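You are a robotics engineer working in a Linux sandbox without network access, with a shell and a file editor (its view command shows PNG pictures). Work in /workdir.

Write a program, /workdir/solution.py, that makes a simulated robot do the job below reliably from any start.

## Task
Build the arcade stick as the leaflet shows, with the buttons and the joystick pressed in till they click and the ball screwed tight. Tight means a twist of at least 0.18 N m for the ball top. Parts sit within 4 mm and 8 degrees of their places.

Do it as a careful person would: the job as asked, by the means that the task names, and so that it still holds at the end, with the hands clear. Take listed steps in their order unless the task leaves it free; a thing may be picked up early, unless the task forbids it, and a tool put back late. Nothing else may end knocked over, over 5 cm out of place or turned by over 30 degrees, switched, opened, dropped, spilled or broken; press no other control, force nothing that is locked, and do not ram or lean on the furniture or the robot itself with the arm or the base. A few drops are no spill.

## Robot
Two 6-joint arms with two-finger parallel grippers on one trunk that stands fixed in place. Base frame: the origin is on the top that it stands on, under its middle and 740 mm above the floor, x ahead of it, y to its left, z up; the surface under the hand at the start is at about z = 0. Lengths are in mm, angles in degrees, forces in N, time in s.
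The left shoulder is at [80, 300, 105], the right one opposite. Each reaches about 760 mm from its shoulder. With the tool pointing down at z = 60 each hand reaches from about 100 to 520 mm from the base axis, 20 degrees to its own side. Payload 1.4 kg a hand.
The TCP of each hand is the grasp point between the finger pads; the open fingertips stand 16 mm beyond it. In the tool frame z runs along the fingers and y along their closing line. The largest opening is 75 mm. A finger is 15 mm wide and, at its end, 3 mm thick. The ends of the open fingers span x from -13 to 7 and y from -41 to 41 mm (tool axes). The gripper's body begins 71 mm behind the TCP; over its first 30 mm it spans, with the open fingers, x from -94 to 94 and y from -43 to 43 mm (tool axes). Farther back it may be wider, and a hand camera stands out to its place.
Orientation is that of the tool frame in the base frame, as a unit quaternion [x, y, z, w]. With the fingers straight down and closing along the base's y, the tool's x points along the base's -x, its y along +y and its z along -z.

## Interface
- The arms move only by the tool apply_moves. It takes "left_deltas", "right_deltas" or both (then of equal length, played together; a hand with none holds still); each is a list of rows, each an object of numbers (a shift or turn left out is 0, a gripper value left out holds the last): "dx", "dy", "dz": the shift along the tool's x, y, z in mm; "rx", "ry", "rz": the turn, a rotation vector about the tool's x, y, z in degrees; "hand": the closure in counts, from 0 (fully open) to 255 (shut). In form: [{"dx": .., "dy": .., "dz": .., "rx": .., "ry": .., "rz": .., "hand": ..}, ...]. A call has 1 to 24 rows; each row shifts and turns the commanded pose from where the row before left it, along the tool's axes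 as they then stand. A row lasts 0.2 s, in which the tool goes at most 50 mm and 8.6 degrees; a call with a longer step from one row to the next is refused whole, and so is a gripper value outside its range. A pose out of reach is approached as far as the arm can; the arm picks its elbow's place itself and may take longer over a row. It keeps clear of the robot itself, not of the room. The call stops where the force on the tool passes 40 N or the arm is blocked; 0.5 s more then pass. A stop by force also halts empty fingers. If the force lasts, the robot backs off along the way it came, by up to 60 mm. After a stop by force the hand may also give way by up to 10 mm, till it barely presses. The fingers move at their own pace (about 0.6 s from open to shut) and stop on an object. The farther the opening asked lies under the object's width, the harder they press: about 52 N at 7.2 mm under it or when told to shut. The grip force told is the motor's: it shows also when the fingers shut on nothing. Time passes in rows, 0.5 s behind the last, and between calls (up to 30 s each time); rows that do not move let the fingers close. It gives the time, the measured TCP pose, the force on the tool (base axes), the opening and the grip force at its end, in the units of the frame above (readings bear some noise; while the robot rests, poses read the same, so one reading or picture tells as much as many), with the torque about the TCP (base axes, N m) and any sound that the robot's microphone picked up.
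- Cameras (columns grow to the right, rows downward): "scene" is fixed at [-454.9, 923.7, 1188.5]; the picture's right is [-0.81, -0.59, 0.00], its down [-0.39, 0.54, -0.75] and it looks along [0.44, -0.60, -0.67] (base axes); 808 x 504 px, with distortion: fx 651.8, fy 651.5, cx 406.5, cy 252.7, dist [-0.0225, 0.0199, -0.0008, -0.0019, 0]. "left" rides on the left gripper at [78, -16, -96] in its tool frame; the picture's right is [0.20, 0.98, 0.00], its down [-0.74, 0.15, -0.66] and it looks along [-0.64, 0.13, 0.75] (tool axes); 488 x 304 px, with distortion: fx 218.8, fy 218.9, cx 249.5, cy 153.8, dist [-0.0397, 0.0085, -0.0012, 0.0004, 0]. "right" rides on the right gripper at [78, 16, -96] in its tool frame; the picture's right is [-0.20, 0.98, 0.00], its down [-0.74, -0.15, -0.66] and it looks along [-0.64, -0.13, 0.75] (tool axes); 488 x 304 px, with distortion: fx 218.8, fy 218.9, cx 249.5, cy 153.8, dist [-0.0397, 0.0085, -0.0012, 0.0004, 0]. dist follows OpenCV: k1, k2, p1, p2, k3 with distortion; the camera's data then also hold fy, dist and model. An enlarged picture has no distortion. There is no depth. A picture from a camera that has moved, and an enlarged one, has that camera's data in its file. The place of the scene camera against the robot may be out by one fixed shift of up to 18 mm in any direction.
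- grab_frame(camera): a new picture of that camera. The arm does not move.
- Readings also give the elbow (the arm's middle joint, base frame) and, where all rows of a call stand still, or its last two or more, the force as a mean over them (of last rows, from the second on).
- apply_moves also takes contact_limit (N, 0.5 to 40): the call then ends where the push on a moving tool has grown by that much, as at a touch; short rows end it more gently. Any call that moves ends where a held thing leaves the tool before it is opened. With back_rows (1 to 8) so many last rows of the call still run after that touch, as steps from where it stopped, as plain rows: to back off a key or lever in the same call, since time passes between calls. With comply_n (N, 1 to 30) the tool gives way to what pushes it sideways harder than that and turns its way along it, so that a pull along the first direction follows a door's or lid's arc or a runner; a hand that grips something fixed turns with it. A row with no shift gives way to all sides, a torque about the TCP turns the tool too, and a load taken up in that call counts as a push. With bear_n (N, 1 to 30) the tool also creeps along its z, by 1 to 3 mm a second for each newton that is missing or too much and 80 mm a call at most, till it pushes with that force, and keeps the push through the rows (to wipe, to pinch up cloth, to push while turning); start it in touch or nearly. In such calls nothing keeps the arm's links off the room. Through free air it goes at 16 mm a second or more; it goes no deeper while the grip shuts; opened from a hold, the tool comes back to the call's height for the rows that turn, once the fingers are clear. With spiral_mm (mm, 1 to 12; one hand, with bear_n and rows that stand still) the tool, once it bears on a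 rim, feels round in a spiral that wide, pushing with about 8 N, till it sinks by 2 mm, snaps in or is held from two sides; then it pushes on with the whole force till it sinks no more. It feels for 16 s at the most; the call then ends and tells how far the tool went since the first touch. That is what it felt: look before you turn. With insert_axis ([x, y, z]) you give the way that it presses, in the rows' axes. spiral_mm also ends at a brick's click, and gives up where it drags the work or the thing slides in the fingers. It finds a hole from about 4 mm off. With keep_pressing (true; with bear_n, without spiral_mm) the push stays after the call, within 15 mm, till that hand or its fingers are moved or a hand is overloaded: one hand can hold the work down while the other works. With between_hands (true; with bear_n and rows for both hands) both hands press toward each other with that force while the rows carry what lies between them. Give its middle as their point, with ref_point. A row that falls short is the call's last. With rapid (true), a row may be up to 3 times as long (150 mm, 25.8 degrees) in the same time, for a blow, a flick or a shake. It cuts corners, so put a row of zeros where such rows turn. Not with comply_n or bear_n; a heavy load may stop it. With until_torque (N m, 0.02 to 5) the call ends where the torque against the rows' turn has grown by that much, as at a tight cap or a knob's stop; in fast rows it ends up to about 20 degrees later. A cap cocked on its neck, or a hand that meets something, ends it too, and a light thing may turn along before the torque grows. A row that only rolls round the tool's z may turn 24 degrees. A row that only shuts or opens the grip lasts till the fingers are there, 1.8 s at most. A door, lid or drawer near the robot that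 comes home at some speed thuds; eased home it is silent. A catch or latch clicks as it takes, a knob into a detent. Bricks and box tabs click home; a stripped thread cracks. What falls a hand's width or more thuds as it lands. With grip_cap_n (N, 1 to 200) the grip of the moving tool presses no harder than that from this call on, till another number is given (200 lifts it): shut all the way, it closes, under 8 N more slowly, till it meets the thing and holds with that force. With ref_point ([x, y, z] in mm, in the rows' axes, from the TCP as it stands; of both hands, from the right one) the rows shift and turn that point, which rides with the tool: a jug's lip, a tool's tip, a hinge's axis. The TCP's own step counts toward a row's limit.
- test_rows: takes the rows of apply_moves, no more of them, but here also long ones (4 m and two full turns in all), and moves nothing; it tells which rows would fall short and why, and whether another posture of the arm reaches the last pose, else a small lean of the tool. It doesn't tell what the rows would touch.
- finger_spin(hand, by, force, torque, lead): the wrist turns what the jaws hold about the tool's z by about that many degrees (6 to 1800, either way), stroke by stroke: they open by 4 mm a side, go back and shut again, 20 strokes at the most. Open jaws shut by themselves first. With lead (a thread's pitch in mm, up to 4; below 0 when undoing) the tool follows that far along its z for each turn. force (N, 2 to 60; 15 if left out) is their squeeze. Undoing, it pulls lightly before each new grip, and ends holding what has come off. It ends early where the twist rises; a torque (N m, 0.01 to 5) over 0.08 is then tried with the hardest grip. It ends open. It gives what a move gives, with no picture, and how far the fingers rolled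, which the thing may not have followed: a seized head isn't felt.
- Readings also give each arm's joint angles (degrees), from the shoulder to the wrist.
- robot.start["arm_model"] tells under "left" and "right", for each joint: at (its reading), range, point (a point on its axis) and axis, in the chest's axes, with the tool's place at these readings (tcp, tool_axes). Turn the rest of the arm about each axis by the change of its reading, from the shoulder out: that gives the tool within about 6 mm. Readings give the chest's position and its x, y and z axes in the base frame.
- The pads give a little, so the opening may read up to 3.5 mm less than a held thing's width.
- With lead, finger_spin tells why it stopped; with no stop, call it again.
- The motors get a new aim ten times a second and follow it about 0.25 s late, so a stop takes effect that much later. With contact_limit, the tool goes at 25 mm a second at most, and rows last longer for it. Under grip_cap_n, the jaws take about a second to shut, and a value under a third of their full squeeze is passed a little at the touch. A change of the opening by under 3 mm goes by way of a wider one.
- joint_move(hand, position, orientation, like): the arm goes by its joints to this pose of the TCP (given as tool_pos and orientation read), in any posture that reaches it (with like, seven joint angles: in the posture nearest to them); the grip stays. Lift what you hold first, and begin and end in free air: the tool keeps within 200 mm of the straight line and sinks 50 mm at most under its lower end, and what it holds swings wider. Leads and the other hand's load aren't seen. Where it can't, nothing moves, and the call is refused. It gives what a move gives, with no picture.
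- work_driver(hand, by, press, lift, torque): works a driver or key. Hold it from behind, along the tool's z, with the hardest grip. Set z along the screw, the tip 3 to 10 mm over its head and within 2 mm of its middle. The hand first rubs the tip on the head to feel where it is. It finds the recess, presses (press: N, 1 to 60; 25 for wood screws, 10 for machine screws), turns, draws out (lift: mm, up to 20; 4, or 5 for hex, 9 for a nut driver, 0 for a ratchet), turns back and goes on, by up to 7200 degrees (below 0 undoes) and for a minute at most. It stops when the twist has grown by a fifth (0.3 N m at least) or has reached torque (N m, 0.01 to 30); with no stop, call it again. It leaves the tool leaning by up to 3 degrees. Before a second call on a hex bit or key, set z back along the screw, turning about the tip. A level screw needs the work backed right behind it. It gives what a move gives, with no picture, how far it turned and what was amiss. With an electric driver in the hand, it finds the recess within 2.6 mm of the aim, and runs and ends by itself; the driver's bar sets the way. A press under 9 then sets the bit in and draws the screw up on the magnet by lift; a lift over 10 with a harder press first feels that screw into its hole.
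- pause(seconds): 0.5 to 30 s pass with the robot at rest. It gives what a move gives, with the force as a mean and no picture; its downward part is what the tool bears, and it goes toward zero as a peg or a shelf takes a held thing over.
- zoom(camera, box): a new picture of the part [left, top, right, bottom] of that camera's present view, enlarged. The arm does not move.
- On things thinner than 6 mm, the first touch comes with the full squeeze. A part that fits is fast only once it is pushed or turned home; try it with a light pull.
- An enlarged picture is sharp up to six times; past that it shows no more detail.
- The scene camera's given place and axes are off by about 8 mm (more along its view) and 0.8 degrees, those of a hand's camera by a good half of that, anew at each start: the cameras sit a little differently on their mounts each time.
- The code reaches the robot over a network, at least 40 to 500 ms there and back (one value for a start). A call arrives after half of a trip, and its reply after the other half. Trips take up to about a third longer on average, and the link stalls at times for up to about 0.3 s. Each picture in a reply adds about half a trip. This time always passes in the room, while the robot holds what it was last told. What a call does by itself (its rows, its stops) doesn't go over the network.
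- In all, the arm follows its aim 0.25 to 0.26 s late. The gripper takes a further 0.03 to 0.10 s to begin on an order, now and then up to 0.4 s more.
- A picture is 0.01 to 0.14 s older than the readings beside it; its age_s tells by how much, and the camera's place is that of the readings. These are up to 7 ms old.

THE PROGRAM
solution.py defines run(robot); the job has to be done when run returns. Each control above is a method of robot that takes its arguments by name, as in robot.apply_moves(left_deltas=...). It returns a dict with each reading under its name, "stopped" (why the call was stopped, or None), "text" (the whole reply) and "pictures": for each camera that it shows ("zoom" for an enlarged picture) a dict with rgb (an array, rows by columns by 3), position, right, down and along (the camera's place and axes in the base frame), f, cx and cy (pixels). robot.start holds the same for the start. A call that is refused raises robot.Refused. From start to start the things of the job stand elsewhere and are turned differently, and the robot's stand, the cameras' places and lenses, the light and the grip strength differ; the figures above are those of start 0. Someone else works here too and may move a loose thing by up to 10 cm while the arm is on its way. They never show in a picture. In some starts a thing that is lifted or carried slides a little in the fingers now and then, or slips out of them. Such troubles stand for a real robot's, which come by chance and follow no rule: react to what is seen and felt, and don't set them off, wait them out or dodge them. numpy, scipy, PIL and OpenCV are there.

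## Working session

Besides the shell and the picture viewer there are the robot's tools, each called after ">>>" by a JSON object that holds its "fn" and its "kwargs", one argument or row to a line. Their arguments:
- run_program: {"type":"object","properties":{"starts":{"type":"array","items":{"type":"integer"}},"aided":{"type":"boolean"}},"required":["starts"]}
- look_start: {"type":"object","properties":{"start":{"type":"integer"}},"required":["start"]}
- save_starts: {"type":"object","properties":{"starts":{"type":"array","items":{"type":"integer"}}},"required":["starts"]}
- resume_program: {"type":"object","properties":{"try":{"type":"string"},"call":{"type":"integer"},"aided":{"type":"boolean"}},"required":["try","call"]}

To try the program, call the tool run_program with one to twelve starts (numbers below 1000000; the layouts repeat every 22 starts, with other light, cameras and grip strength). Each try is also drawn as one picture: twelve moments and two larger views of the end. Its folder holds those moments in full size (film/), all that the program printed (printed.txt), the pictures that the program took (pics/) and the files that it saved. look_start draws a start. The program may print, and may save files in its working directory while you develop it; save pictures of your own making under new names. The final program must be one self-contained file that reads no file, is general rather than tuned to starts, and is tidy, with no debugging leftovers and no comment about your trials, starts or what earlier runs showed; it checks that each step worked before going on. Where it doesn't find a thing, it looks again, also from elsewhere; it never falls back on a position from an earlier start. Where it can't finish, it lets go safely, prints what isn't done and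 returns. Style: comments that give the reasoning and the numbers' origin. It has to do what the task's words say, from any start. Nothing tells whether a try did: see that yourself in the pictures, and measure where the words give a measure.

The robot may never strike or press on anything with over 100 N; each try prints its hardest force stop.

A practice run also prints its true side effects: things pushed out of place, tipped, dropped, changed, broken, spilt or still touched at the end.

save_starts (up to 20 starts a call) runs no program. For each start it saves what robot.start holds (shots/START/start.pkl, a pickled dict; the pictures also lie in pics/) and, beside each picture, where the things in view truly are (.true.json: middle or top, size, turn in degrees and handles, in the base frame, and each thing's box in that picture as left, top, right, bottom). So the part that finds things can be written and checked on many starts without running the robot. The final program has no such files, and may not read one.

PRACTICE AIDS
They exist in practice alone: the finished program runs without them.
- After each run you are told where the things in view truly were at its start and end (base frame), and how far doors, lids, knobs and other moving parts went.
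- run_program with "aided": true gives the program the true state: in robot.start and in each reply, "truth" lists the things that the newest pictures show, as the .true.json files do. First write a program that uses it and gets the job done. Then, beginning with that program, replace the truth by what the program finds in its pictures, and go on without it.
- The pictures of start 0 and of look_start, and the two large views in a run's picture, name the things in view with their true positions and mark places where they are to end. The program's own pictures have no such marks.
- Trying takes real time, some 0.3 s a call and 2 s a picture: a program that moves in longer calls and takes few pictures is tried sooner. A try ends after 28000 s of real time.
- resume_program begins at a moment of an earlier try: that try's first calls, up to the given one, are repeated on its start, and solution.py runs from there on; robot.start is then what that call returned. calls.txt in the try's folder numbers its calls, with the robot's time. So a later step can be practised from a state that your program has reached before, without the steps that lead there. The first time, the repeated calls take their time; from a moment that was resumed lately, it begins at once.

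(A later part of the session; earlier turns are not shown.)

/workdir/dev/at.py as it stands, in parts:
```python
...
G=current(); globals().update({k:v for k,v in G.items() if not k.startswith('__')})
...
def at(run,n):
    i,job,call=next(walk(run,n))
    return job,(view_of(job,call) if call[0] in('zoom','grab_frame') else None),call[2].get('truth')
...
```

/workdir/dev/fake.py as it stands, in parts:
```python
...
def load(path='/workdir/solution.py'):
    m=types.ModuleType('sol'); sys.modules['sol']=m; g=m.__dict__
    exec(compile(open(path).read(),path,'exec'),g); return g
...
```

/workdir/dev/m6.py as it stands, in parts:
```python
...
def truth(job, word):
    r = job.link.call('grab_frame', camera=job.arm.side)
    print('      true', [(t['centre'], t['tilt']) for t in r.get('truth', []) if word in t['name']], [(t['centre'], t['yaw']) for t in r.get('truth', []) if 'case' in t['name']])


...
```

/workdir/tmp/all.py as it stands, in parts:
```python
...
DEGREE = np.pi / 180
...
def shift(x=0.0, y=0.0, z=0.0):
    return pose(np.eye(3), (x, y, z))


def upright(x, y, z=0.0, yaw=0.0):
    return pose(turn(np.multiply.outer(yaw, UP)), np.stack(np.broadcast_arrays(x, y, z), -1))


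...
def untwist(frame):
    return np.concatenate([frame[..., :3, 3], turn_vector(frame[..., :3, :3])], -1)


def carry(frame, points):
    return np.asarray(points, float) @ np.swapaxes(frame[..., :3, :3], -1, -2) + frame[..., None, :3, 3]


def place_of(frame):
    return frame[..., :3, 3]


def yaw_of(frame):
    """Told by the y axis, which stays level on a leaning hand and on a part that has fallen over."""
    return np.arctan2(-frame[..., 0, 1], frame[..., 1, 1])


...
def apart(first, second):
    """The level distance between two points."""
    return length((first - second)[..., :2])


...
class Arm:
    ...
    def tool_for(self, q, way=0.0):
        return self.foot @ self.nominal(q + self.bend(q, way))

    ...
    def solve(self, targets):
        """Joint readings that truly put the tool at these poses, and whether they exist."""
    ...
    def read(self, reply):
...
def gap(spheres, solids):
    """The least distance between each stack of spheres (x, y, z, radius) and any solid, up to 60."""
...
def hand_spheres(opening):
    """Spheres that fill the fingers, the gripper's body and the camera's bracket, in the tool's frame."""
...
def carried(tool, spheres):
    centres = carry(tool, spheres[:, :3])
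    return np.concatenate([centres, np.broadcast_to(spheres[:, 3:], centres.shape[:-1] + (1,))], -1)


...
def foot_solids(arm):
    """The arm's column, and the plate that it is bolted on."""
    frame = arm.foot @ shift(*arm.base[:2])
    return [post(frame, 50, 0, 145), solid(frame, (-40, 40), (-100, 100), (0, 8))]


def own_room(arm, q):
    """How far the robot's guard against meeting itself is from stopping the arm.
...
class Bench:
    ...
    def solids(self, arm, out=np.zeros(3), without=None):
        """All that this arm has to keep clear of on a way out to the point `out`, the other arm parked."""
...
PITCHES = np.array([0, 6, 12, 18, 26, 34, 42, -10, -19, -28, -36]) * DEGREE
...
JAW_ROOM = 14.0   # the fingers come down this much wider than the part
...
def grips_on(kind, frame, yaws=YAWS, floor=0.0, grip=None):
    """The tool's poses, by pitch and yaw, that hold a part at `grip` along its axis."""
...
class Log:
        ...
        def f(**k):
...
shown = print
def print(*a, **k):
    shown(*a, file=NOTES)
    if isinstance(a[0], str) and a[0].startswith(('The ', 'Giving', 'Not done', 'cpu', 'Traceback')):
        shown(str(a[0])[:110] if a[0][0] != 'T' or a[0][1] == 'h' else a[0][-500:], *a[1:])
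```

```bash
cd /workdir; cat src/f_clear.py; cat tmp/v5.py; cat tmp/plans.py
```

```text
# ---------------------------------------------------------------- keeping clear of things

FAR = 2000.0
# A box, grown sideways by `radius` so that it serves as a drum too; `into` leads into its frame.
Solid = namedtuple("Solid", "into half radius")


def solid(frame, xs, ys, zs, radius=0.0):
    bounds = np.array([xs, ys, zs], float)
    return Solid(inverse(frame @ shift(*bounds.mean(1))), np.ptp(bounds, axis=1) / 2, radius)


def post(frame, radius, low, high):
    return solid(frame, (0, 0), (0, 0), (low, high), radius)


def rod(start, end, radius):
    rotation = Rotation.align_vectors([unit(np.subtract(end, start))], [UP])[0].as_matrix()
    return post(pose(rotation, start), radius, -radius, length(np.subtract(end, start)) + radius)


def distance(body, points):
    x, y, z = np.moveaxis(np.abs(points @ body.into[:3, :3].T + body.into[:3, 3]) - body.half, -1, 0)
    side = np.hypot(np.maximum(x, 0), np.maximum(y, 0)) + np.minimum(np.maximum(x, y), 0) - body.radius
    return np.hypot(np.maximum(side, 0), np.maximum(z, 0)) + np.minimum(np.maximum(side, z), 0)


def gap(spheres, solids):
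    """The least distance between each stack of spheres (x, y, z, radius) and any solid, up to 60."""
    least = np.full(spheres.shape[:-2], 60.0)
    if spheres.size:
        low, high = spheres[..., :3].reshape(-1, 3).min(0), spheres[..., :3].reshape(-1, 3).max(0)
        for body in solids:
            if distance(body, (low + high) / 2) < length(high - low) / 2 + 100:
                least = np.minimum(least, (distance(body, spheres[..., :3]) - spheres[..., 3]).min(-1))
    return least


def part_solids(kind, frame):
    if kind is JOYSTICK:
        return [solid(frame, (-27, 27), (-27, 27), (0, PLATE_TOP)), post(frame, 4.5, 0, SHAFT_TOP)]
    if kind in BUTTON_KINDS:
        return [post(frame, kind.radius, 0, 25.7), post(frame, kind.radius - 4.7, 0, kind.height)]
    return [post(frame, kind.radius, 0, kind.height)]


def hand_spheres(opening):
    """Spheres that fill the fingers, the gripper's body and the camera's bracket, in the tool's frame."""
    spheres = [(x, y, -86, 15) for x in (-79, -55, -32, -8) for y in (-28, 0, 28)]
    spheres += [(40, 0, -100, 20), (-44, 0, -125, 30)]
    # Height, back edge and thickness of a finger, from its tip to its root.
    for z, back, thick in ((14.6, -6, 2.7), (8, -12, 4), (0, -19, 5.5), (-10, -26, 7), (-20, -33, 11),
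                           (-30, -40, 15), (-42, -64, 20), (-58, -98, 25)):
        xs = np.linspace(back + thick / 2, 7 - thick / 2, int((7 - back) / max(thick, 6)) + 1)
        spheres += [(x, side * (opening + thick) / 2, z, thick / 2) for x in xs for side in (-1, 1)]
    return np.array(spheres)


def load_spheres(kind, held):
    rims = [ring(kind.radius, z, 12) for z in (0, min(kind.height, 30))]
    return np.pad(carry(held, np.vstack(rims)), ((0, 0), (0, 1)))


def carried(tool, spheres):
    centres = carry(tool, spheres[:, :3])
    return np.concatenate([centres, np.broadcast_to(spheres[:, 3:], centres.shape[:-1] + (1,))], -1)


def limbs(arm, q):
    """The tool's pose, and the arm as rods (start, end, radius): upper arm, forearm, wrist, two motors."""
    tool, axes, points = arm.true_chain(q)
    shoulder, elbow, wrist = (points[..., i, :] for i in (1, 2, 3))
    knuckle, palm = np.moveaxis(carry(tool, [[-44, 0, -166], [-44, 0, -125]]), -2, 0)
    return tool, [(shoulder, elbow, 40), (elbow, wrist, 42), (wrist, knuckle, 38), (knuckle, palm, 32),
                  (knuckle - 45 * axes[..., 4, :], knuckle - 70 * axes[..., 4, :], 38)]


def arm_solids(arm, q):
    tool, rods = limbs(arm, q)
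    return [rod(*each) for each in rods] + [solid(tool, (-94, 102), (-62, 62), (-125, -40)),
                                            solid(tool, (-45, 7), (-50, 50), (-40, 16))]


def arm_bodies(arm, q):
    """The arm as convex bodies, for what it hides in a picture."""
    tool, rods = limbs(arm, q)
    cube = block(*[(-1, 1)] * 3)
    return [np.vstack([start + radius * cube, end + radius * cube]) for start, end, radius in rods] + [
        carry(tool, block((-94, 102), (-62, 62), (-125, 16)))]


def foot_solids(arm):
    """The arm's column, and the plate that it is bolted on."""
    frame = arm.foot @ shift(*arm.base[:2])
    return [post(frame, 50, 0, 145), solid(frame, (-40, 40), (-100, 100), (0, 8))]


def own_room(arm, q):
    """How far the robot's guard against meeting itself is from stopping the arm.

    That guard goes by the joints' readings and by rounded shapes.  These spheres (camera, body,
    fingers) and the foot's were fitted, to 5 mm, to where test_rows reports a meeting.
    """
    tool, _, points = arm.chain(q)
    spheres = carried(tool, np.array([(84, 1.25 * arm.given_mount[1, 3], -139, 25), (-42, 0, -78, 61),
                                      (0, 42, -62, 19), (0, -42, -62, 19), (3, 29, -2, 12), (3, -29, -2, 12)]))
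    foot = shift(*arm.base[:2])
    centres, upper_arm = spheres[..., :3] - points[..., 1:2, :], points[..., 2:3, :] - points[..., 1:2, :]
    share = np.clip((centres * upper_arm).sum(-1) / length(upper_arm) ** 2, 0, 1)[..., None]
    return np.minimum(gap(spheres, [post(foot, 50, 0, 144), solid(foot, (-34, 34), (-103, 103), (0, 64))]),
                      (length(centres - share * upper_arm) - spheres[..., 3]).min(-1) - 42) - 7


def clearance(arm, q, solids, riders):
    """How far the arm and the spheres that ride with its tool stay from the solids, in each posture."""
    tool, rods = limbs(arm, q)
    spheres = []
    for start, end, radius in rods:
        count = 1 + int(np.ceil(length(end - start).max() / 45))
        centres = np.moveaxis(np.linspace(start, end, count), 0, -2)
        spheres.append(np.concatenate([centres, np.full(centres.shape[:-1] + (1,), radius)], -1))
    riders = np.vstack([riders, [*carry(arm.given_mount, [(0, 0, -10)])[0], 24]])   # the camera
    return np.minimum.reduce([gap(np.concatenate(spheres, -2), solids), own_room(arm, q),
                              gap(carried(tool, riders), solids + foot_solids(arm))])


def climb(arm, tool, height):
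    """Postures straight up from a pose to that height.

    The wrist cannot point down when the hand is high, so the hand leans outward as far as needed;
    beside the arm's own column it also gives way outward.
    """
    outward = unit(level(place_of(tool) - arm.base))
    outs, leans = block((0, 10, 30), np.arange(0, 41, 4) * DEGREE).T
    rises = np.linspace(0, height - tool[2, 3], max(1, int(np.ceil((height - tool[2, 3]) / 15)) + 1))[1:]
    if not len(rises):
        return np.zeros((0, 6))
    places = place_of(tool) + rises[:, None, None] * UP + np.minimum(outs, rises[:, None] / 2)[..., None] * outward
    q, found = arm.solve(pose(turn(leans[:, None] * np.cross(outward, UP)) @ tool[:3, :3], places))
    found &= own_room(arm, q) > -2
    return q[np.arange(len(q)), found.argmax(1)][found.any(1)]


def tucked(arm, q, reach=200.0):
    """A posture with the same heading and roll, and the hand drawn in and up."""
    target = pose(hand_turn(0, 18 * DEGREE), level(arm.base) + [reach, 0, 175])
    folded = arm.solve(target)[0]
    folded[[0, 5]] = q[[0, 5]]
    return folded


def parked(arm):
    """Where an arm waits: drawn in, and turned away from the other if it has the room."""
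    return tucked(arm, np.eye(6)[0] * -22 * DEGREE * arm.room_outside, 170)


def route(arm, goal, solids, riders):
    """The postures of a way to the posture `goal`: up, over and down."""
    start, end = arm.tool, arm.tool_for(goal)
    hang = (riders[:, 2] + riders[:, 3]).max()
    # Whatever else stands on the table is lower than this; where it can, the swing passes above it.
    unknown = [solid(np.eye(4), (-FAR, FAR), (-FAR, FAR), (-FAR, 70))]
    ends = clearance(arm, np.array([arm.q, goal]), solids, riders)
    best = (-np.inf, None)
    for height in (92 + hang, 125 + hang):
        rise = np.vstack([arm.q, climb(arm, start, height)])
        sink = np.vstack([goal, climb(arm, end, height)])[::-1]
        first, last = tucked(arm, rise[-1]), tucked(arm, sink[0])
        for vias in ([], [first], [last], [first, last]):
            corners = [rise[-1], *vias, sink[0]]
            swing = np.vstack([np.linspace(a, b, int(np.abs(b - a).max() / (4 * DEGREE)) + 2)
                               for a, b in zip(corners, corners[1:])])
            # The way may be as tight as its ends are, and elsewhere should leave 20 mm.
            room = min(clearance(arm, swing, solids, riders).min() + max(0, 20 - ends.min()) / 2,
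                       max(gap(carried(arm.tool_for(swing), riders), unknown).min() + 5, 4), 20)
            if room > best[0] + 2:
                best = (room, np.vstack([rise, swing, sink])[1:])
            if best[0] > 18:
                return best[1]
    if best[0] < 3:
        raise Setback(f"the {arm.side} arm has no free way to {place_of(end).round()}")
    return best[1]
exec(open('/workdir/dev/at.py').read())
np.set_printoptions(precision=1,suppress=True,linewidth=250)
for run,n,xy in (('025_start72',220,(167.5,-300)),('026_start94',211,(165,-299.3))):
  job,v,tr=at(run,n); b=job.bench; arm=job.arms[1]
  part=min(b.loose,key=lambda p:apart(p.middle,np.r_[162,-300,0])); part.frame=upright(*xy)
  G['PITCHES']=PITCHES=np.array([5,0,-5,-10])*DEGREE
  shown(run,'foot',untwist(arm.foot)*[1,1,1,57,57,57],'offs',np.degrees(arm.errors[0]))
  tools=grips_on(part.kind,upright(*place_of(part.frame)),np.radians([315,322,330,337])); q,f=arm.solve(np.array([shift(z=r)@tools for r in(0,25)]))
  H=hand_spheres(part.kind.width+JAW_ROOM); S=b.solids(arm,np.zeros(3),part)
  cam=np.array([[*carry(arm.given_mount, [(0, 0, -10)])[0], 24]])
  for name,val in (('own',own_room(arm,q).min(0)),('things',gap(carried(arm.tool_for(q),H),S).min(0)),('hand-foot',gap(carried(arm.tool_for(q),H),foot_solids(arm)).min(0)),('cam-foot',gap(carried(arm.tool_for(q),cam),foot_solids(arm)).min(0))):
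    shown(name,val.round().astype(int).tolist())
exec(open('/workdir/dev/lib.py').read())
TRUTH=pickle.load(open('/workdir/tmp/truth.pkl','rb'))
NAMED={k.name:k for k in KINDS}
def kind_of(t): return NAMED.get(t['name'].replace('arcade ','').replace('small ','').replace(' unit',''))
def setup(s):
    st=pickle.load(open(f'/workdir/shots/{s}/start.pkl','rb'))
    arms=[Arm(Dummy(st),x) for x in('left','right')]
    b=Bench(arms); T=TRUTH[s]; c=[t for t in T if 'case' in t['name']][0]
    b.case=upright(*c['centre'][:2],52,c['yaw']*DEGREE); b.unnoticed*=0
    b.loose=[Part(kind_of(t),upright(*t['centre'][:2],14*(kind_of(t) is WASHER),t['yaw']*DEGREE),1) for t in T if kind_of(t)]
    L={1:(525.5,-47),2:(519.5,17),3:(522.5,-76),4:(531.5,-39),5:(519.5,-23),6:(533,-233),7:(527,-39),8:(528.5,-227),9:(515,-241),10:(519.5,28),11:(533,-169),20:(522,-110)}
    b.leaflet=leaning(*L.get(s,(522,b.case[1,3])))
    b.stand=([upright(*p.frame[:2,3],0,yaw_of(p.frame)) for p in b.parts(WASHER)]+[None])[0]
    b.wall=min([b.wall]+[p.middle[1]-62 for p in b.loose]); arms[1].room_outside=b.wall<-520
    return arms,b
if __name__=='__main__':
  for s in map(int,sys.argv[1:]) if sys.argv[1:] else range(22):
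    arms,b=setup(s); out=[]; t0=time.time()
    for seat in SEATS:
        if not b.parts(seat.kind): out.append('-'); b.filled+=1; continue
        try:
            p=plan(b,arms,seat); b.loose.remove(p.part)
            out.append('%s%s%.0f/%.0f'%(p.arm.side[0],'' if p.direct else '*',p.cost,180-tilt_of(p.tool)/DEGREE))
        except Setback as e: out.append('NONE'+str(b.parts(seat.kind)[0].middle[:2].round()))
        b.filled+=1
    print(s,' '.join(out),'%.0fs'%(time.time()-t0),flush=True)
```

```bash
cd /workdir; python3 tmp/v5.py 2>&1 | tail -12; cat tmp/v4.py; cat dev/at.py; cat dev/main.py dev/m6.py
```

```text
025_start72 foot [-2.  -0.5 -1.4  0.1 -0.9  0. ] offs [ 1.2 -0.2 -0.3 -2.1  1.1  1.2]
Traceback (most recent call last):
  File "/workdir/tmp/v5.py", line 9, in <module>
    H=hand_spheres(part.kind.width+JAW_ROOM); S=b.solids(arm,np.zeros(3),part)
                                                ~~~~~~~~^^^^^^^^^^^^^^^^^^^^^^
  File "/workdir/tmp/all.py", line 1468, in solids
    found = arm_solids(other, parked(other)) + foot_solids(other) + [
                              ~~~~~~^^^^^^^
  File "/workdir/tmp/all.py", line 1344, in parked
    return tucked(arm, np.eye(6)[0] * -22 * DEGREE * arm.room_outside, 170)
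                                                     ^^^^^^^^^^^^^^^^
AttributeError: 'Arm' object has no attribute 'room_outside'
exec(open('/workdir/dev/at.py').read())
np.set_printoptions(precision=1,suppress=True,linewidth=250)
job,v,tr=at('025_start72',224); arm=job.arms[1]; shown('72:',place_of(arm.tool),yaw_of(arm.tool)/DEGREE,np.degrees(arm.q),place_of(job.bench.case),own_room(arm,arm.q[None]))
job,v,tr=at('026_start94',211); b=job.bench
part=min(b.loose,key=lambda p:apart(p.middle,np.r_[162,-300,0])); part.frame=upright(165,-299.3)
G['PITCHES']=PITCHES=np.arange(12,-50,-6)*DEGREE
for arm in job.arms[::-1]:
  tools=grips_on(part.kind,upright(*place_of(part.frame))); q,f=arm.solve(np.array([shift(z=r)@tools for r in(0,25)])); ok=f.all(0)
  H=hand_spheres(part.kind.width+JAW_ROOM); S=b.solids(arm,np.zeros(3),part)
  shown('    ',' '.join('%4.0f'%y for y in YAWS/DEGREE))
  for name,val in (('own',own_room(arm,q).min(0)),('things',gap(carried(arm.tool_for(q),H),S+foot_solids(arm)).min(0)),('all',clearance(arm,q,S,H).min(0))):
    shown(name)
    for p,row,k in zip(PITCHES,val,ok):
        if k.any(): shown('%4.0f'%(p/DEGREE),' '.join('%4.0f'%v if o else '   .' for v,o in zip(row,k)))
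"""at(run, n) -> job as of the last checkpoint with the arms read up to call n, the View of that call (if any), its truth."""
import glob,pickle,sys,types,cv2,numpy as np
def current():
    src=''.join(open(f).read() for f in sorted(glob.glob('/workdir/src/[a-z]_*.py')))
    m=types.ModuleType('sol'); sys.modules['sol']=m; open('/workdir/tmp/all.py','w').write(src); exec(compile(src,'/workdir/tmp/all.py','exec'),m.__dict__); return m.__dict__
G=current(); globals().update({k:v for k,v in G.items() if not k.startswith('__')})
np.set_printoptions(precision=2,suppress=True,linewidth=200)
_logs={}
def log_of(run):
    d=glob.glob(f'/workdir/runs/{run}*')[0]
    if d not in _logs:
        if len(_logs)>2: _logs.clear()
        _logs[d]=pickle.load(open(d+'/log.pkl','rb'))
    return d,*_logs[d]
class R: pass
def side_of(k): return k.get('hand') or k.get('camera') or ('left' if 'left_deltas' in k else 'right' if 'right_deltas' in k else None)
def view_of(job,call):
    n,k,r=call; p=list(r['pictures'].values())[0]
    return View(dict(p,rgb=cv2.imdecode(p['rgb'],1)),job.arms[k['camera']=='right'])
def walk(run,n):
    """yields (number, job, call) from the last checkpoint before n on"""
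    d,start,calls=log_of(run); cks=sorted(glob.glob(d+'/ck_*.bin')); ck=([c for c in cks if int(c.split('ck_')[1][:4])<n] or cks[:1])[-1]
    r=R(); job,_=load_state(r,open(ck,'rb').read()); r.t=0; r.calls=[]; side=None
    for i,(name,k,rep) in enumerate(calls,1):
        side=side_of(k) or side
        if side: job.arm=job.arms[side=='right']
        if i<n-40: continue
        if not isinstance(rep,str) and 'left_tool_pos' in rep: job.arm.read(rep)
        if i>=n: yield i,job,(name,k,rep)
def at(run,n):
    i,job,call=next(walk(run,n))
    return job,(view_of(job,call) if call[0] in('zoom','grab_frame') else None),call[2].get('truth')
def show(v,k=1,gain=200): return cv2.resize(np.clip(v.image*gain,0,255).astype(np.uint8),None,fx=k,fy=k,interpolation=cv2.INTER_CUBIC)
def draw(im,view,frame,pieces,k=1,mask=None):
    P,N,T,W,E=trace(view,frame,pieces,view.cover() if mask is None else mask)
    if len(P)>1:
        px=view.pixels(carry(frame,P)); off,st=find_edges(view,px,N,T,E,2)
        for u,ok in zip(px,(st>.012)&(abs(off)<1.1)): cv2.circle(im,tuple(((u+.5)*k-.5).round().astype(int).tolist()),1,(0,255,0) if ok else (255,0,255),-1)
    return im
def outline(im,mask,k=1):
    for c in cv2.findContours(mask,cv2.RETR_LIST,cv2.CHAIN_APPROX_SIMPLE)[0]: cv2.polylines(im,[((c+.5)*k).astype(np.int32)],True,(255,255,0),1)
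    return im
def sheet(ims,cols,name='/workdir/tmp/a.png'):
    h=max(i.shape[0] for i in ims); w=max(i.shape[1] for i in ims); W=np.zeros((h*((len(ims)+cols-1)//cols),w*cols,3),np.uint8)
    for n,i in enumerate(ims): W[n//cols*h:n//cols*h+i.shape[0],n%cols*w:n%cols*w+i.shape[1]]=i
    cv2.imwrite(name,W[...,::-1])
def run(robot):
    robot = Log(robot); t0 = time.process_time()
    try:
        real_run(robot)
    except Exception:
        print(traceback.format_exc())
    finally:
        print('cpu', round(time.process_time() - t0)); robot.save()
def line_up(job, seat, home, dither):
    arm = job.arm
    case = job.bench.case
    arm.go(case @ home @ shift(z=seat.entry + 5) @ inverse(job.load.held), 8.0)
    view = job.look(place_of(arm.tool @ job.load.held))
    job.see_load(view, 2)
    case = job.see_case(view, 3)
    foot = place_of(job.load.held)
    offset = lambda: untwist(inverse(case @ home) @ arm.tool @ job.load.held)
    arm.trim(foot, carry(case @ home, [dither + seat.rim * UP])[0], seat.entry + 3.5 - seat.rim, 0.7)
    job.note("trimmed", offset())
    return foot, offset, carry(case @ home, [seat.rim * UP])[0]


def truth(job, word):
    r = job.link.call('grab_frame', camera=job.arm.side)
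    print('      true', [(t['centre'], t['tilt']) for t in r.get('truth', []) if word in t['name']], [(t['centre'], t['yaw']) for t in r.get('truth', []) if 'case' in t['name']])


def run(robot):
    robot = Log(robot); now = robot.start
    try:
        job, _ = load_state(robot, CHECKPOINT)
        job.arm.read(now)
        for seat in SEATS[job.bench.done:]:
            word = seat.kind.name.split()[-1].replace('top', 'ball')
            job.fetch(seat)
            arm, bench = job.arm, job.bench
            homes = upright(*seat.place, YAWS)
            costs = seating_costs(bench, arm, seat, bench.case @ homes @ inverse(job.load.held))
            home = homes[costs.argmin()]
            job.hover(bench.case @ home @ inverse(job.load.held), seat.entry + 20)
            view = job.look(); job.see_load(view, 4); job.see_case(view, 5)
            for trial in range(4):
                print('=== trial', trial)
                a = trial * 2.4
                foot, offset, rim = line_up(job, seat, home, 0.0 * np.array([np.cos(a), np.sin(a), 0]))
                if seat.entry > seat.rim: arm.sink(foot, offset()[2] - seat.rim - 3)
                job.note('on stud', offset())
                ok = job.tap_in(foot, rim + (trial > 0) * np.array([np.cos(a), np.sin(a), 0]))
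                job.note('tapped', offset(), ok)
                truth(job, word)
                if seat is BALL_SEAT: arm.pinned(foot)
                arm.sink(foot, offset()[2] - seat.entry - 6)
                job.note('up', offset())
            job.insert(seat)
            checkpoint(job, 'in')
            job.fasten(seat)
            bench.done += 1
            checkpoint(job, 'seat')
        truth(job, 'ball')
        job.withdraw()
    except Exception:
        print(traceback.format_exc())
    finally:
        robot.save()
```

```bash
cd /workdir; cat src/g_bench.py src/i_scout.py
```

```text
# ---------------------------------------------------------------- what is known of the bench

# From this many pixels a mm on, a picture tells a red button from the ball and a standing
# part from a fallen one.
SURE = 0.9


@dataclass(eq=False)
class Part:
    """A loose part, and how sharp the picture was that it is known from."""
    kind: Kind
    frame: np.ndarray
    sharpness: float

    @property
    def middle(self):
        return middle_of(self.kind, self.frame)

    @property
    def fallen(self):
        return tilt_of(self.frame) > 45 * DEGREE

    @property
    def bodies(self):
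        return [carry(self.frame, piece.points) for piece in self.kind.pieces]

    @property
    def on_stand(self):
        return self.kind is WASHER and abs(self.frame[2, 3] - STAND_HEIGHT) < 1


def as_seen(view, kind, frame):
    """From within 20 degrees of straight above, the red button and the ball have the same outline."""
    middle = middle_of(kind, frame)
    alike = kind in (BALL, BUTTONS["red"]) and unit(view.eye - middle)[2] > np.cos(20 * DEGREE)
    return Part(kind, frame, SURE / 3 if alike else view.sharpness(middle))


class Bench:
    def __init__(self, arms):
        self.arms = arms
        self.case, self.case_known = None, False
        self.leaflet = None
        self.filled = 0         # so many seats hold their parts, fastened or not
        self.done = 0           # so many of those have been made fast and checked
        self.loose = []
        self.stand = None       # the pose of the washer's stand
        self.stand_hints = 0    # what the pictures so far tell of how it is turned
        self.tumbled = set()    # the kinds of which a part has fallen
        self.shunned = []       # arms and poses of their tools in which a step has failed
        self.looks_due = 8      # how many looks to spend on parts that are missing but not needed yet
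        # Spots of the table, and for each the chance that a part there is still unnoticed.
        self.spots = block(np.arange(0, 641, 40), np.arange(-880, 481, 40), (15,))
        self.unnoticed = np.ones(len(self.spots))
        # The wall on the right leaves room for the arm as it starts, and for the parts.
        self.wall = min(arms[1].base[1] - 145, np.vstack(arm_bodies(arms[1], arms[1].q))[:, 1].min() - 5)
        self.border = -np.inf   # left of this job's parts, the things of other jobs may stand

    def other(self, arm):
        return self.arms[1 - self.arms.index(arm)]

    def parts(self, kind):
        return [part for part in self.loose if part.kind is kind]

    def complete(self):
        wanted = [seat.kind for seat in SEATS[self.filled:]]
        return all(len(self.parts(kind)) == wanted.count(kind) for kind in KINDS)

    def seated(self):
        return [Part(seat.kind, self.case @ shift(*seat.place), SURE) for seat in SEATS[:self.filled]]

    # ---- room

    def floor(self, point):
        """The height of what lies under a point: the table or the case."""
        return CASE_HEIGHT * (np.abs(carry(inverse(self.case), [point])[0, :2]) < CASE_HALF).all()

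    def leaflets(self, out):
        """Where the leaflets are or may be, given that there is room for a part at the point `out`.

        They stand at least 480 mm out.  Only this job's leaflet is measured; a part as far out
        stands 70 mm or more beside those of other jobs, which are on the left.
        """
        def board(frame, *ys):
            return solid(frame, (0, FAR), ys, (0, LEAFLET_HEIGHT))

        if self.leaflet is None:
            return [board(leaning(max(480, out[0] + 25)), -FAR, FAR)]
        left = max(self.leaflet[1, 3] + LEAFLET_HALF, out[1] + 70 if out[0] + 25 > 480 else -FAR)
        return [board(self.leaflet @ shift(x=-3), -LEAFLET_HALF - 2, LEAFLET_HALF + 2),
                board(leaning(max(540, out[0] + 25)), -FAR, FAR), board(leaning(480), left, FAR)]

    def solids(self, arm, out=np.zeros(3), without=None):
        """All that this arm has to keep clear of on a way out to the point `out`, the other arm parked."""
        other = self.other(arm)
        found = arm_solids(other, parked(other)) + foot_solids(other) + [
            solid(np.eye(4), (-FAR, FAR), (-FAR, self.wall), (-FAR, FAR)),
            post(np.eye(4), 50, 0, 48), rod((0, 0, 30), (-164, 0, 534), 24)]   # the mast between the arms
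        found += [] if self.stand is None else [post(self.stand, 22, 0, STAND_HEIGHT)]
        found += self.leaflets(out if self.case is not None else np.zeros(3))
        if self.case is not None:
            found.append(solid(self.case, *np.outer(CASE_HALF, (-1, 1)), (-CASE_HEIGHT, 0)))
            for part in self.loose + self.seated():
                found += part_solids(part.kind, part.frame) if part is not without else []
        return found

    def free_spots(self, kind, without=None):
        """Spots of the table that were seen and have room for this part and the fingers."""
        solids = self.solids(self.arms[0], without=without) + foot_solids(self.arms[0])
        room = gap(np.pad(self.spots, ((0, 0), (0, 1)))[:, None], solids)
        own = (self.spots[:, 0] > 120) & (self.spots[:, 1] < max(self.border, self.case[1, 3] + CASE_HALF[0]))
        return self.spots[(room > min(kind.radius + 28, 59)) & (self.unnoticed < 0.3) & own]

    # ---- what a look would show

    def sharpness(self, arm, q, points):
        """How many pixels a mm at each point would get from each posture; 0 where it would not show."""
        view, cameras = View(arm.link.start["pictures"][arm.side], arm), arm.tool_for(q) @ arm.mount
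        local = carry(inverse(cameras), points)
        pixels = local[..., :2] / np.maximum(local[..., 2:], 1) * view.focal + view.centre
        shown = view.within(pixels, 20) & (sample(view.cover(margin=10), np.clip(pixels, -9, 9999)) == 0)
        if self.case is not None:
            eyes = place_of(cameras)[:, None]
            crossing = points + (eyes - points) * (CASE_HEIGHT - points[:, 2:]) / (eyes[..., 2:] - points[:, 2:])
            for point in (points, crossing):
                shown &= (points[:, 2] >= CASE_HEIGHT) | (np.abs(carry(inverse(self.case), point)[..., :2]) > CASE_HALF).any(-1)
        return shown * view.focal[0] / length(local)

    def chances(self, arm, q):
        """The chance that a look from each posture notices a part at each spot."""
        return 0.7 * np.clip((self.sharpness(arm, q, self.spots) - 0.35) / 0.35, 0, 1)

    def gains(self, arm, q):
        """How much a look from each posture promises.  The parts are laid out within half a metre of the case."""
        likely = self.unnoticed * np.exp(-(apart(self.spots, place_of(self.case)) / 450) ** 4)
        doubtful = np.reshape([part.middle for part in self.loose if part.sharpness < SURE], (-1, 3))
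        extra = (self.sharpness(arm, q, doubtful) > 0.5).sum(1) if len(doubtful) else 0
        return self.chances(arm, q) @ likely + 1.5 * extra

    def expect_near(self, point, spread):
        self.unnoticed = np.maximum(self.unnoticed, 4 / (1 + (apart(self.spots, point) / spread) ** 2) ** 1.5)

    def lose(self, kind, point, spread):
        self.tumbled.add(kind)
        self.looks_due = 6
        self.expect_near(point, spread)
        for part in self.loose:
            if part.kind.colour == kind.colour:   # it may have been mistaken for another
                part.sharpness = min(part.sharpness, SURE / 2)

    # ---- what a look has shown

    def cover(self, view, *bodies):
        other = self.other(view.arm)
        return view.cover(arm_bodies(other, parked(other)) + list(bodies))

    def sight_case(self, view, mask, off=5.0):
        """The case's pose as this picture shows it, or None.  A case that has been moved is followed."""
        pieces, scale = case_pieces(self.filled, self.done), view.focal[0] / max(130, view.eye[2])
        found = fit(view, self.case, pieces, [off] * 3 + [0.6 * DEGREE] * 3, max(2, off * scale), view.tool, mask)
        clear = shown_share(view, self.case, pieces, mask) > 0.3 and view.sharpness(place_of(self.case)) > 0.55
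        # Moved by one hole's pitch, a third of the case's outlines would still find an edge.
        if found.support < 0.6 or found.count < 80:
            if not clear or found.support >= 0.6:
                return None
            near, found = found.support > 0.45, find_case(view, self.filled, self.done, mask)
            if not found:
                self.case_known &= near
                return None
        seen = upright(*found.pose[:2, 3], CASE_HEIGHT, yaw_of(found.pose))
        moved = untwist(inverse(self.case) @ seen)
        if clear:
            self.case_known = True
            if length(moved[:2]) > 5 or abs(moved[5]) > 1.5 * DEGREE:
                print("dev: case moved", moved * [1, 1, 1, 57, 57, 57], found.support, found.count)  # dev
                self.case = seen
        return found.pose

    def detect(self, view):
        """The loose parts in this picture, as (kind, pose)."""
        wanted = {seat.kind for seat in SEATS[self.filled:]}
        seated = [body for part in self.seated() for body in part.bodies]
        levels = [(0.0, [case_body(self.case)])]
        if self.tumbled & wanted:
            levels.append((CASE_HEIGHT, [carry(self.case, piece.points) for piece in label_pieces()[1:]]))
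        found = []
        for floor, hiding in levels:
            mask = self.cover(view, *seated, *hiding)
            here = find_coloured(view, wanted, self.tumbled, floor, mask)
            here += find_joysticks(view, floor, mask) if JOYSTICK in wanted else []
            here += find_washers(view, (floor,) if floor else (0, STAND_HEIGHT), mask) if WASHER in wanted else []
            for kind, frame in here:
                if kind in (self.tumbled & wanted if floor else wanted) and self.floor(middle_of(kind, frame)) == floor:
                    found.append((kind, frame))
        return found

    def hiding(self, view, part):
        """A mask of all that may be in front of a part."""
        nearer = [other for other in self.loose + self.seated()
                  if length(other.middle - view.eye) < length(part.middle - view.eye) - 15]
        bodies = [body for other in nearer for body in other.bodies]
        return self.cover(view, *bodies, *([] if self.floor(part.middle) else [case_body(self.case)]))

    def recheck(self, view, part):
        """A known part that this picture hasn't turned up for sure: it is fitted anew, or forgotten if it is gone."""
        mask = self.hiding(view, part)
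        if view.sharpness(part.middle) > SURE and shown_share(view, part.frame, part.kind.pieces, mask) > 0.75:
            found = refit(view, part.kind, part.frame, mask, 6)
            if found.support > 0.6:
                part.frame = found.pose
                part.sharpness = max(part.sharpness, as_seen(view, part.kind, part.frame).sharpness)
            else:
                print("dev: gone", part.kind.name, part.middle, found.support)  # dev
                self.loose.remove(part)
                self.expect_near(part.middle, 70)

    def take_in(self, view):
        """Brings what is known up to date with a picture."""
        self.sight_case(view, self.cover(view))
        if not self.case_known:
            return
        found = [as_seen(view, kind, frame) for kind, frame in self.detect(view)]
        for new in found:
            same = [part for part in self.loose if apart(part.middle, new.middle) <= 22]
            if all(new.sharpness > min(part.sharpness, SURE) for part in same):
                self.loose = [part for part in self.loose if part not in same] + [new]
            if new.on_stand:
                self.sight_stand(view, new.frame)
        for part in [part for part in self.loose if part not in found]:
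            self.recheck(view, part)
        for part in self.loose:
            if not part.fallen and part.kind not in self.tumbled:
                self.wall, self.border = min(self.wall, part.middle[1] - 62), max(self.border, part.middle[1])

    def sight_stand(self, view, washer):
        moved = self.stand is None or apart(place_of(self.stand), place_of(washer)) > 22
        hints = stand_hints(view, washer, self.cover(view, case_body(self.case)))
        self.stand_hints = hints + (0 if moved else self.stand_hints)
        self.stand = upright(*washer[:2, 3], 0, STAND_YAWS[self.stand_hints.argmax()])

    def askew(self, part, tools):
        """How far grips on the washer are from closing across its stand.  From 26 degrees on they would take it along."""
        return np.abs(wrap(yaw_of(tools) - yaw_of(self.stand), np.pi)) if part.on_stand else 0.0
# ---------------------------------------------------------------- getting about and looking

Load = namedtuple("Load", "kind held")   # `held` is the part's pose in the tool's frame


class Scout:
    """Moves the arms through free air, one at a time, and finds out where things are."""

    def __init__(self, robot):
        self.link = Link(robot)
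        self.arms = [Arm(self.link, side) for side in ("left", "right")]
        self.bench = Bench(self.arms)
        self.arm, self.load = self.arms[0], None
        self.calibrated = []

    def riders(self, opening):
        spheres = hand_spheres(opening)
        return np.vstack([spheres, load_spheres(*self.load)]) if self.load else spheres

    def travel(self, goal, opening=None):
        arm = self.arm
        solids = self.bench.solids(arm, max(place_of(arm.tool), place_of(arm.tool_for(goal)), key=lambda place: place[0]))
        arm.follow(route(arm, goal, solids, self.riders(max(arm.opening, opening or 0))), 32.0, opening)

    def hover(self, tool, rise, opening=None):
        """Travels to so high above a pose of the tool."""
        postures = climb(self.arm, tool, tool[2, 3] + rise)
        if not len(postures):
            raise Setback(f"the {self.arm.side} arm cannot get above {place_of(tool).round()}")
        self.travel(postures[-1], opening)

    def lift(self, rise, opening=None, wait=0):
        arm = self.arm
        arm.follow(np.vstack([arm.q, climb(arm, arm.tool, arm.tool[2, 3] + rise)]), 10.0, opening, wait)

    def park(self):
        if np.abs(self.arm.q - parked(self.arm)).max() > 5 * DEGREE:
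            self.travel(parked(self.arm))

    def use(self, arm):
        if arm is not self.arm:
            self.park()
            self.arm = arm

    def look(self, around=None, reach=65.0):
        """A picture of the hand's camera; with `around`, enlarged to `reach` mm about that point."""
        arm = self.arm
        if around is None:
            return View(arm.read_picture(self.link.call("grab_frame", camera=arm.side)["pictures"][arm.side]), arm)
        whole = View(self.link.start["pictures"][arm.side], arm)
        half = np.minimum(reach * whole.sharpness(around) * np.array([1.6, 1]), whole.size / 2 - 1)
        middle = np.clip(whole.pixels(around), half, whole.size - half)
        box = np.r_[middle - half, middle + half].round().astype(int).tolist()
        return View(arm.read_picture(self.link.call("zoom", camera=arm.side, box=box)["pictures"]["zoom"]), arm)

    def cover(self, view):
        """What the arms and the load hide."""
        bodies = Part(self.load.kind, view.tool @ self.load.held, SURE).bodies if self.load else []
        return self.bench.cover(view, *bodies)

    def viewpoints(self, arm):
        """Free postures to look from, high enough for an arm that is not calibrated yet."""
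        spots = block((180, 260, 340), (140, 175), (4, 14, 28))   # reach, height and pitch
        targets = pose(hand_turn(0, spots[:, 2] * DEGREE), level(arm.base) + np.insert(spots[:, :2], 1, 0, 1))
        bent, found = arm.solve(targets)
        turns = block(np.arange(-80, 101, 20), (-14, 0, 14), np.arange(-105, 106, 35)) * DEGREE
        q = np.repeat(bent[found], len(turns), 0)
        q[:, [0, 4, 5]] = np.tile(turns + [0, 90 * DEGREE, 0], (found.sum(), 1))
        return q[clearance(arm, q, self.bench.solids(arm), self.riders(FULL_OPENING)) > 30]

    # ---- the case, and the arms' errors

    def case_worth(self, arm, q, case):
        marks = carry(case, [(*seat.place[:2], 0) for seat in SNAP_SEATS] + [(-120, 60, 0), (-60, 60, 0)])
        return np.minimum(self.bench.sharpness(arm, q, marks), 0.8).mean(1)

    def case_views(self, count):
        """Pictures of where the case is thought to be, from postures that differ as much as they can."""
        arm, bench = self.arm, self.bench
        options, used = self.viewpoints(arm), []
        for number in range(count):
            # Till it has been seen, the table in front of the arm is searched from left to right.
            case = upright(300, -100 - 150 * (number % 3), CASE_HEIGHT) if bench.case is None else bench.case
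            worth = self.case_worth(arm, options, case)
            good = options[worth >= (0.75 if used else 0.97) * worth.max()]
            novelty = np.min([length((good - q) * [1, 1, 1, 1, 1.5, 0.5]) for q in used + [arm.q]], 0)
            used.append(good[novelty.argmax() if used else novelty.argmin()])
            try:
                self.travel(used[-1], None if self.load else FULL_OPENING)
            except Setback:
                continue
            yield self.look()

    def sightings_of_case(self, wanted, views):
        sightings = []
        for view in self.case_views(wanted + 5):
            views.append(view)
            found = find_case(view, 0, 0, view.cover(), (-20, 0, 20))
            if found:
                sightings.append((view, found))
                self.bench.case = upright(*found.pose[:2, 3], CASE_HEIGHT, yaw_of(found.pose))
            if len(sightings) == wanted:
                break
        return sightings

    def calibrate(self):
        """Finds the cameras' mounts by the fingers, and the arms' errors by the case seen from many postures."""
        bench, (left, right), fingers, views = self.bench, self.arms, [], []
        for self.arm in self.arms:
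            view = self.look(place_of(self.arm.tool), 50)
            fingers.append((view, find_fingers(view)))
            self.arm.mount = inverse(fingers[-1][1].pose) @ view.camera
        self.arm = left
        for _ in range(3):
            self.use(right)
            sightings = self.sightings_of_case(6, views)
            if len(sightings) < 3:
                continue
            # The left arm is left out where the case, and so its parts, are too far for it to see well.
            if self.case_worth(left, self.viewpoints(left), bench.case).max() > 0.45:
                self.use(left)
                sightings += self.sightings_of_case(6, views)
                # One more look by the first arm shows whether the case has been moved meanwhile.
                self.use(right)
                sightings += self.sightings_of_case(1, views)
            bench.case, misfits = calibrate(self.arms, sightings, fingers)
            misfits = np.array([misfits[view] for view, _ in sightings])
            self.note("misfits", str(misfits), len(views), [found.support for _, found in fingers])  # dev
            self.calibrated = [arm for arm in self.arms if sum(view.arm is arm for view, _ in sightings) >= 3]
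            if misfits[-1] < 3 and (misfits > 3).sum() < 2:
                break
        if not self.calibrated:
            raise Setback("the case was not found")
        bench.case_known, case = True, bench.case
        views = [view for view in views if view.arm in self.calibrated]
        for view in views:
            view.locate()
            bench.take_in(view)
            bench.unnoticed *= 1 - bench.chances(view.arm, view.q[None])[0]
        bench.case, bench.case_known = case, True
        right.room_outside = bench.wall < right.base[1] - 220
        bench.leaflet = find_leaflet(views, [bench.cover(view, case_body(case)) for view in views], case)

    def find_case_again(self):
        for arm in [self.arm] if self.load else sorted(self.calibrated, key=lambda arm: arm is not self.arm):
            self.use(arm)
            for view in self.case_views(6):
                self.bench.sight_case(view, self.cover(view))
                if self.bench.case_known:
                    return
        raise Setback("the case was not found again")

    # ---- the parts

    def survey(self):
        """Takes in what shows from here, and looks closely at all doubtful parts."""
        bench, view = self.bench, self.look()
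        bench.take_in(view)
        if not bench.case_known:
            raise Setback("the case is not where it was")
        mask = self.cover(view)
        for part in list(bench.loose):
            doubtful = part.sharpness < SURE and view.sharpness(part.middle) > 0.45
            if part in bench.loose and doubtful and view.shows(part.middle[None], mask)[0]:
                part.sharpness += 0.1   # so a part that shows badly is not looked at for ever
                bench.take_in(self.look(part.middle))

    def search(self, satisfied, looks):
        """Looks round, each time from where most is to be gained, till `satisfied` tells so."""
        bench = self.bench
        for _ in range(looks):
            if satisfied():
                break
            choices = []
            for arm in self.calibrated:
                q = self.viewpoints(arm)
                # A look costs about as much time as turning a joint by 2 rad, a change of arms as much again.
                effort = 2 + np.abs(q - arm.q).max(1) + 2 * (arm is not self.arm)
                gains = bench.gains(arm, q) / effort
                choices.append((gains.max(), arm, q[gains.argmax()]))
            gain, arm, q = max(choices, key=lambda choice: choice[0])
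            self.note("search", arm.side, round(gain, 2), len(bench.loose))  # dev
            bench.unnoticed *= 1 - bench.chances(arm, q[None])[0]
            self.use(arm)
            self.travel(q, FULL_OPENING)
            self.survey()
        return satisfied()
```

```bash
cd /workdir; cat > tmp/v6.py <<'EOF'
exec(open('/workdir/dev/at.py').read())
np.set_printoptions(precision=1,suppress=True,linewidth=250)
for run,n,xy in (('025_start72',220,(167.5,-300)),('026_start94',211,(165,-299.3))):
  job,v,tr=at(run,n); b=job.bench; arm=job.arms[1]; b.border=0
  for a in job.arms: a.room_outside=getattr(a,'room_outside',a.side=='left')
  part=min(b.loose,key=lambda p:apart(p.middle,np.r_[162,-300,0])); part.frame=upright(*xy)
  G['PITCHES']=PITCHES=np.array([5,0,-5,-10])*DEGREE
  shown(run,'foot',untwist(arm.foot)*[1,1,1,57,57,57],'offs',np.degrees(arm.errors[0]), 'case', place_of(b.case), yaw_of(b.case)/DEGREE, arm.base)
  Y=[300,315,322,330,337,345,0,15]; shown(Y)
  tools=grips_on(part.kind,upright(*place_of(part.frame)),np.radians(Y)); q,f=arm.solve(np.array([shift(z=r)@tools for r in(0,25)]))
  H=hand_spheres(part.kind.width+JAW_ROOM); S=b.solids(arm,np.zeros(3),part)
  cam=np.array([[*carry(arm.given_mount, [(0, 0, -10)])[0], 24]])
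  shown('found',f.all(0).astype(int).tolist())
  for name,val in (('own',own_room(arm,q).min(0)),('things',gap(carried(arm.tool_for(q),H),S).min(0)),('hand-foot',gap(carried(arm.tool_for(q),H),foot_solids(arm)).min(0)),('cam-foot',gap(carried(arm.tool_for(q),cam),foot_solids(arm)).min(0))):
    shown(name,val.round().astype(int).tolist())
EOF
python3 tmp/v6.py; grep -n "case\|blue" runs/026_start94/printed.txt | head -20; ls runs/026_start94 runs/026_start94/film; python3 - <<'EOF'
import pickle
T=pickle.load(open('/workdir/tmp/truth.pkl','rb'))
for t in T[6]: print(t['name'],t['centre'],t.get('yaw'))
EOF
```

```text
025_start72 foot [-2.  -0.5 -1.4  0.1 -0.9  0. ] offs [ 1.2 -0.2 -0.3 -2.1  1.1  1.2] case [ 314.1 -252.7   52. ] -94.87640260186754 [  60.  -300.    64.1]
[300, 315, 322, 330, 337, 345, 0, 15]
2:The blue button: the hand has met something on its way down.
3:The blue button: the hand has met something on its way down.
4:The blue button: the hand has met something on its way down.
5:The blue button: the hand has met something on its way down.
6:The blue button: the hand has met something on its way down.
7:The blue button: the hand has met something on its way down.
8:The blue button: the right arm has fallen short.
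9:The blue button: the hand has met something on its way down.
10:Giving up: the blue button could not be fitted.
11:Not done: blue button, red button, yellow button, joystick, dust washer, shaft sleeve, ball top
runs/026_start94:
calls.txt
ck_0081_seat.bin
ck_0101_seat.bin
ck_0120_seat.bin
ck_0139_seat.bin
ck_0164_seat.bin
ck_0187_seat.bin
ck_0210_seat.bin
film
film.png
log.pkl
notes.txt
pics
printed.txt
solution.py

runs/026_start94/film:
00_0s.png
01_22s.png
02_47s.png
03_73s.png
04_110s.png
05_144s.png
06_169s.png
07_213s.png
08_266s.png
09_331s.png
10_391s.png
11_476s.png
arcade stick case [311.0, -255.0, 26.0] -96.0
dust washer [275.0, -17.0, 15.0] -96.0
shaft sleeve [121.0, -227.0, 16.0] 91.0
joystick unit [137.0, -86.0, 37.0] 2.0
ball top [501.0, 61.0, 16.0] -107.0
red arcade button [481.0, -287.0, 15.0] -45.0
yellow arcade button [171.0, -440.0, 15.0] 53.0
green arcade button [356.0, -532.0, 15.0] -110.0
blue arcade button [162.0, -300.0, 15.0] 89.0
green arcade button [316.0, -601.0, 15.0] 111.0
blue arcade button [456.0, -467.0, 15.0] -136.0
red arcade button [456.0, -395.0, 15.0] -112.0
yellow arcade button [151.0, -570.0, 15.0] 162.0
small orange button [455.0, -175.0, 15.0] -58.0
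small purple button [360.0, 56.0, 15.0] -61.0
memory module [367.0, 195.0, 28.0] -90.0Traceback (most recent call last):
  File "/workdir/tmp/v6.py", line 11, in <module>
    H=hand_spheres(part.kind.width+JAW_ROOM); S=b.solids(arm,np.zeros(3),part)
                                                ~~~~~~~~^^^^^^^^^^^^^^^^^^^^^^
  File "/workdir/tmp/all.py", line 1471, in solids
    found += [] if self.stand is None else [post(self.stand, 22, 0, STAND_HEIGHT)]
                   ^^^^^^^^^^
AttributeError: 'Bench' object has no attribute 'stand'. Did you mean: 'stands'?
```

```bash
cd /workdir; sed -i 's/b.border=0$/b.border=0; b.stand=getattr(b,"stand",None)/' tmp/v6.py; python3 tmp/v6.py; grep -n -A6 "blue" runs/026_start94/notes.txt | head -70
```

```text
025_start72 foot [-2.  -0.5 -1.4  0.1 -0.9  0. ] offs [ 1.2 -0.2 -0.3 -2.1  1.1  1.2] case [ 314.1 -252.7   52. ] -94.87640260186754 [  60.  -300.    64.1]
[300, 315, 322, 330, 337, 345, 0, 15]
found [[1, 1, 1, 1, 1, 1, 1, 1], [1, 1, 1, 1, 1, 1, 1, 1], [1, 1, 1, 1, 1, 1, 1, 1], [1, 1, 1, 1, 1, 1, 1, 1]]
own [[-19, -11, -6, 0, -8, -21, -44, -51], [-15, -6, -1, 4, -7, -18, -37, -43], [-11, 0, 5, 5, -4, -14, -30, -36], [-6, 5, 10, 7, -1, -10, -23, -29]]
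things [[9, 9, 9, 11, 13, 15, 15, 12], [5, 5, 5, 7, 8, 11, 11, 8], [2, 1, 2, 3, 4, 6, 6, 4], [-1, -2, -2, -1, 0, 0, 0, 0]]
hand-foot [[19, 14, 9, 3, -1, -5, -8, -5], [23, 18, 14, 10, 6, 4, 2, 4], [27, 23, 20, 17, 14, 13, 11, 12], [31, 28, 26, 24, 23, 22, 21, 22]]
cam-foot [[47, 24, 13, 0, -12, -25, -42, -42], [44, 23, 13, 1, -10, -22, -35, -35], [42, 23, 14, 3, -6, -17, -28, -28], [41, 24, 16, 7, -1, -10, -22, -22]]
026_start94 foot [-1.5 -0.1  2.   0.1 -1.   0. ] offs [ 0.9  0.   0.3 -2.7  1.   1.4] case [ 315.3 -253.6   52. ] -94.94105344971454 [  59.8 -299.9   64.1]
[300, 315, 322, 330, 337, 345, 0, 15]
found [[1, 1, 1, 1, 1, 1, 1, 1], [1, 1, 1, 1, 1, 1, 1, 1], [1, 1, 1, 1, 1, 1, 1, 1], [1, 1, 1, 1, 1, 1, 1, 1]]
own [[-21, -12, -7, -1, -10, -23, -46, -52], [-17, -7, -2, 2, -8, -20, -39, -45], [-12, -1, 4, 3, -6, -16, -32, -37], [-7, 4, 10, 5, -3, -12, -25, -30]]
things [[12, 12, 12, 14, 15, 15, 16, 15], [9, 8, 9, 10, 11, 11, 11, 11], [6, 4, 5, 6, 6, 6, 6, 6], [0, 0, 0, 0, 0, 0, 0, 0]]
hand-foot [[16, 12, 7, 1, -3, -7, -10, -8], [20, 16, 11, 7, 4, 1, -1, 1], [24, 20, 17, 14, 12, 10, 8, 10], [28, 26, 24, 22, 20, 19, 18, 19]]
cam-foot [[45, 22, 11, -2, -13, -26, -46, -46], [42, 21, 11, -1, -11, -23, -38, -38], [40, 21, 12, 1, -8, -18, -31, -31], [39, 22, 14, 5, -3, -12, -25, -26]]
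83: 309.1 [164] --- blue button right 3.4 True [ 463.3 -463.2   15. ] pitch 0 tilt 0
84- 313.3 [167] seen [ 0.2  1.  -1. ] [-0.3 -0.4 -1. ] 2.3 1.0
85- 324.0 [173] gripped [ 0.2  0.5 -0.2  0.2  0.3  0.2] 32.0 F [-1.4  0.6  1.7]
86- 329.1 [175] held 0.97 n 34 [ 1.7 -0.7  0.6 -0.7 -2.3  0. ]
87- 329.1 [175] case [-0.9  0.  -0.2  0.1 -0.3 -0. ] F [ 0.7 -0.4  1. ]
88- 331.4 [177] held 1.00 n 60 [-0.3  0.3  0.5  1.   1.6 -0. ]
89- 331.4 [177] case [-1.4  0.8  0.7  0.3 -0.3  0.1] F [-0.2 -0.4  1.1]
--
111: 383.3 [210] --- blue button right 34.6 True [ 168.2 -302.    15. ] pitch 10 tilt 0
112- 387.3 [213] seen [-2.   2.1 -2.1] [ 0.4 -0.4 -2.1] 2.3 0.94
113:The blue button: the hand has met something on its way down.
114- 391.2 [214] SETBACK
115: 394.9 [215] --- blue button right 21.8 True [ 165.7 -299.5   15. ] pitch 10 tilt 0
116- 399.9 [218] seen [-0.2 -0.4 -2.7] [ 0.4 -0.7 -2.7] 2.3 0.95
117:The blue button: the hand has met something on its way down.
118- 403.8 [219] SETBACK
119: 406.6 [220] --- blue button right 29.8 True [ 165.1 -299.1   15. ] pitch 10 tilt 0
120- 411.8 [223] seen [ 0.4 -0.4 -2.2] [ 0.5 -0.5 -2.2] 2.3 0.93
121:The blue button: the hand has met something on its way down.
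122- 415.7 [224] SETBACK
123: 419.2 [225] --- blue button right 35.5 True [ 165.  -299.1   15. ] pitch 10 tilt 0
124- 424.4 [228] seen [ 0.5 -0.5 -2.6] [ 0.4 -0.7 -2.6] 2.3 0.94
125:The blue button: the hand has met something on its way down.
126- 428.3 [229] SETBACK
127: 431.1 [230] --- blue button right 43.4 True [ 165.1 -299.    15. ] pitch 10 tilt 0
128- 434.9 [233] seen [ 0.6 -0.7 -2.3] [ 0.5 -0.5 -2.3] 2.3 0.95
129:The blue button: the hand has met something on its way down.
130- 438.9 [234] SETBACK
131: 441.7 [235] --- blue button right 49.1 True [ 165.2 -299.2   15. ] pitch 10 tilt 0
132- 446.7 [238] seen [ 0.2 -0.8 -2.6] [ 0.4 -0.7 -2.6] 2.3 0.93
133:The blue button: the hand has met something on its way down.
134- 450.6 [239] SETBACK
135: 453.5 [240] --- blue button right 57.1 True [ 165.  -299.2   15. ] pitch 10 tilt 0
136-   [241] apply_moves: right hand out of reach, approached as far as the arm can: row 2 (row 2: the arm would meet the robot's body; short by 4.0 mm and 2.0 degrees)
137:The blue button: the right arm has fallen short.
138- 456.3 [241] SETBACK
139: 460.1 [243] --- blue button right 62.8 True [ 165.  -299.2   15. ] pitch 10 tilt 0
140- 464.8 [246] seen [ 0.3  0.3 -2. ] [ 0.3 -0.5 -2. ] 2.3 0.93
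141:The blue button: the hand has met something on its way down.
142- 468.7 [247] SETBACK
143:Giving up: the blue button could not be fitted.
144:Not done: blue button, red button, yellow button, joystick, dust washer, shaft sleeve, ball top
145-cpu 48
```

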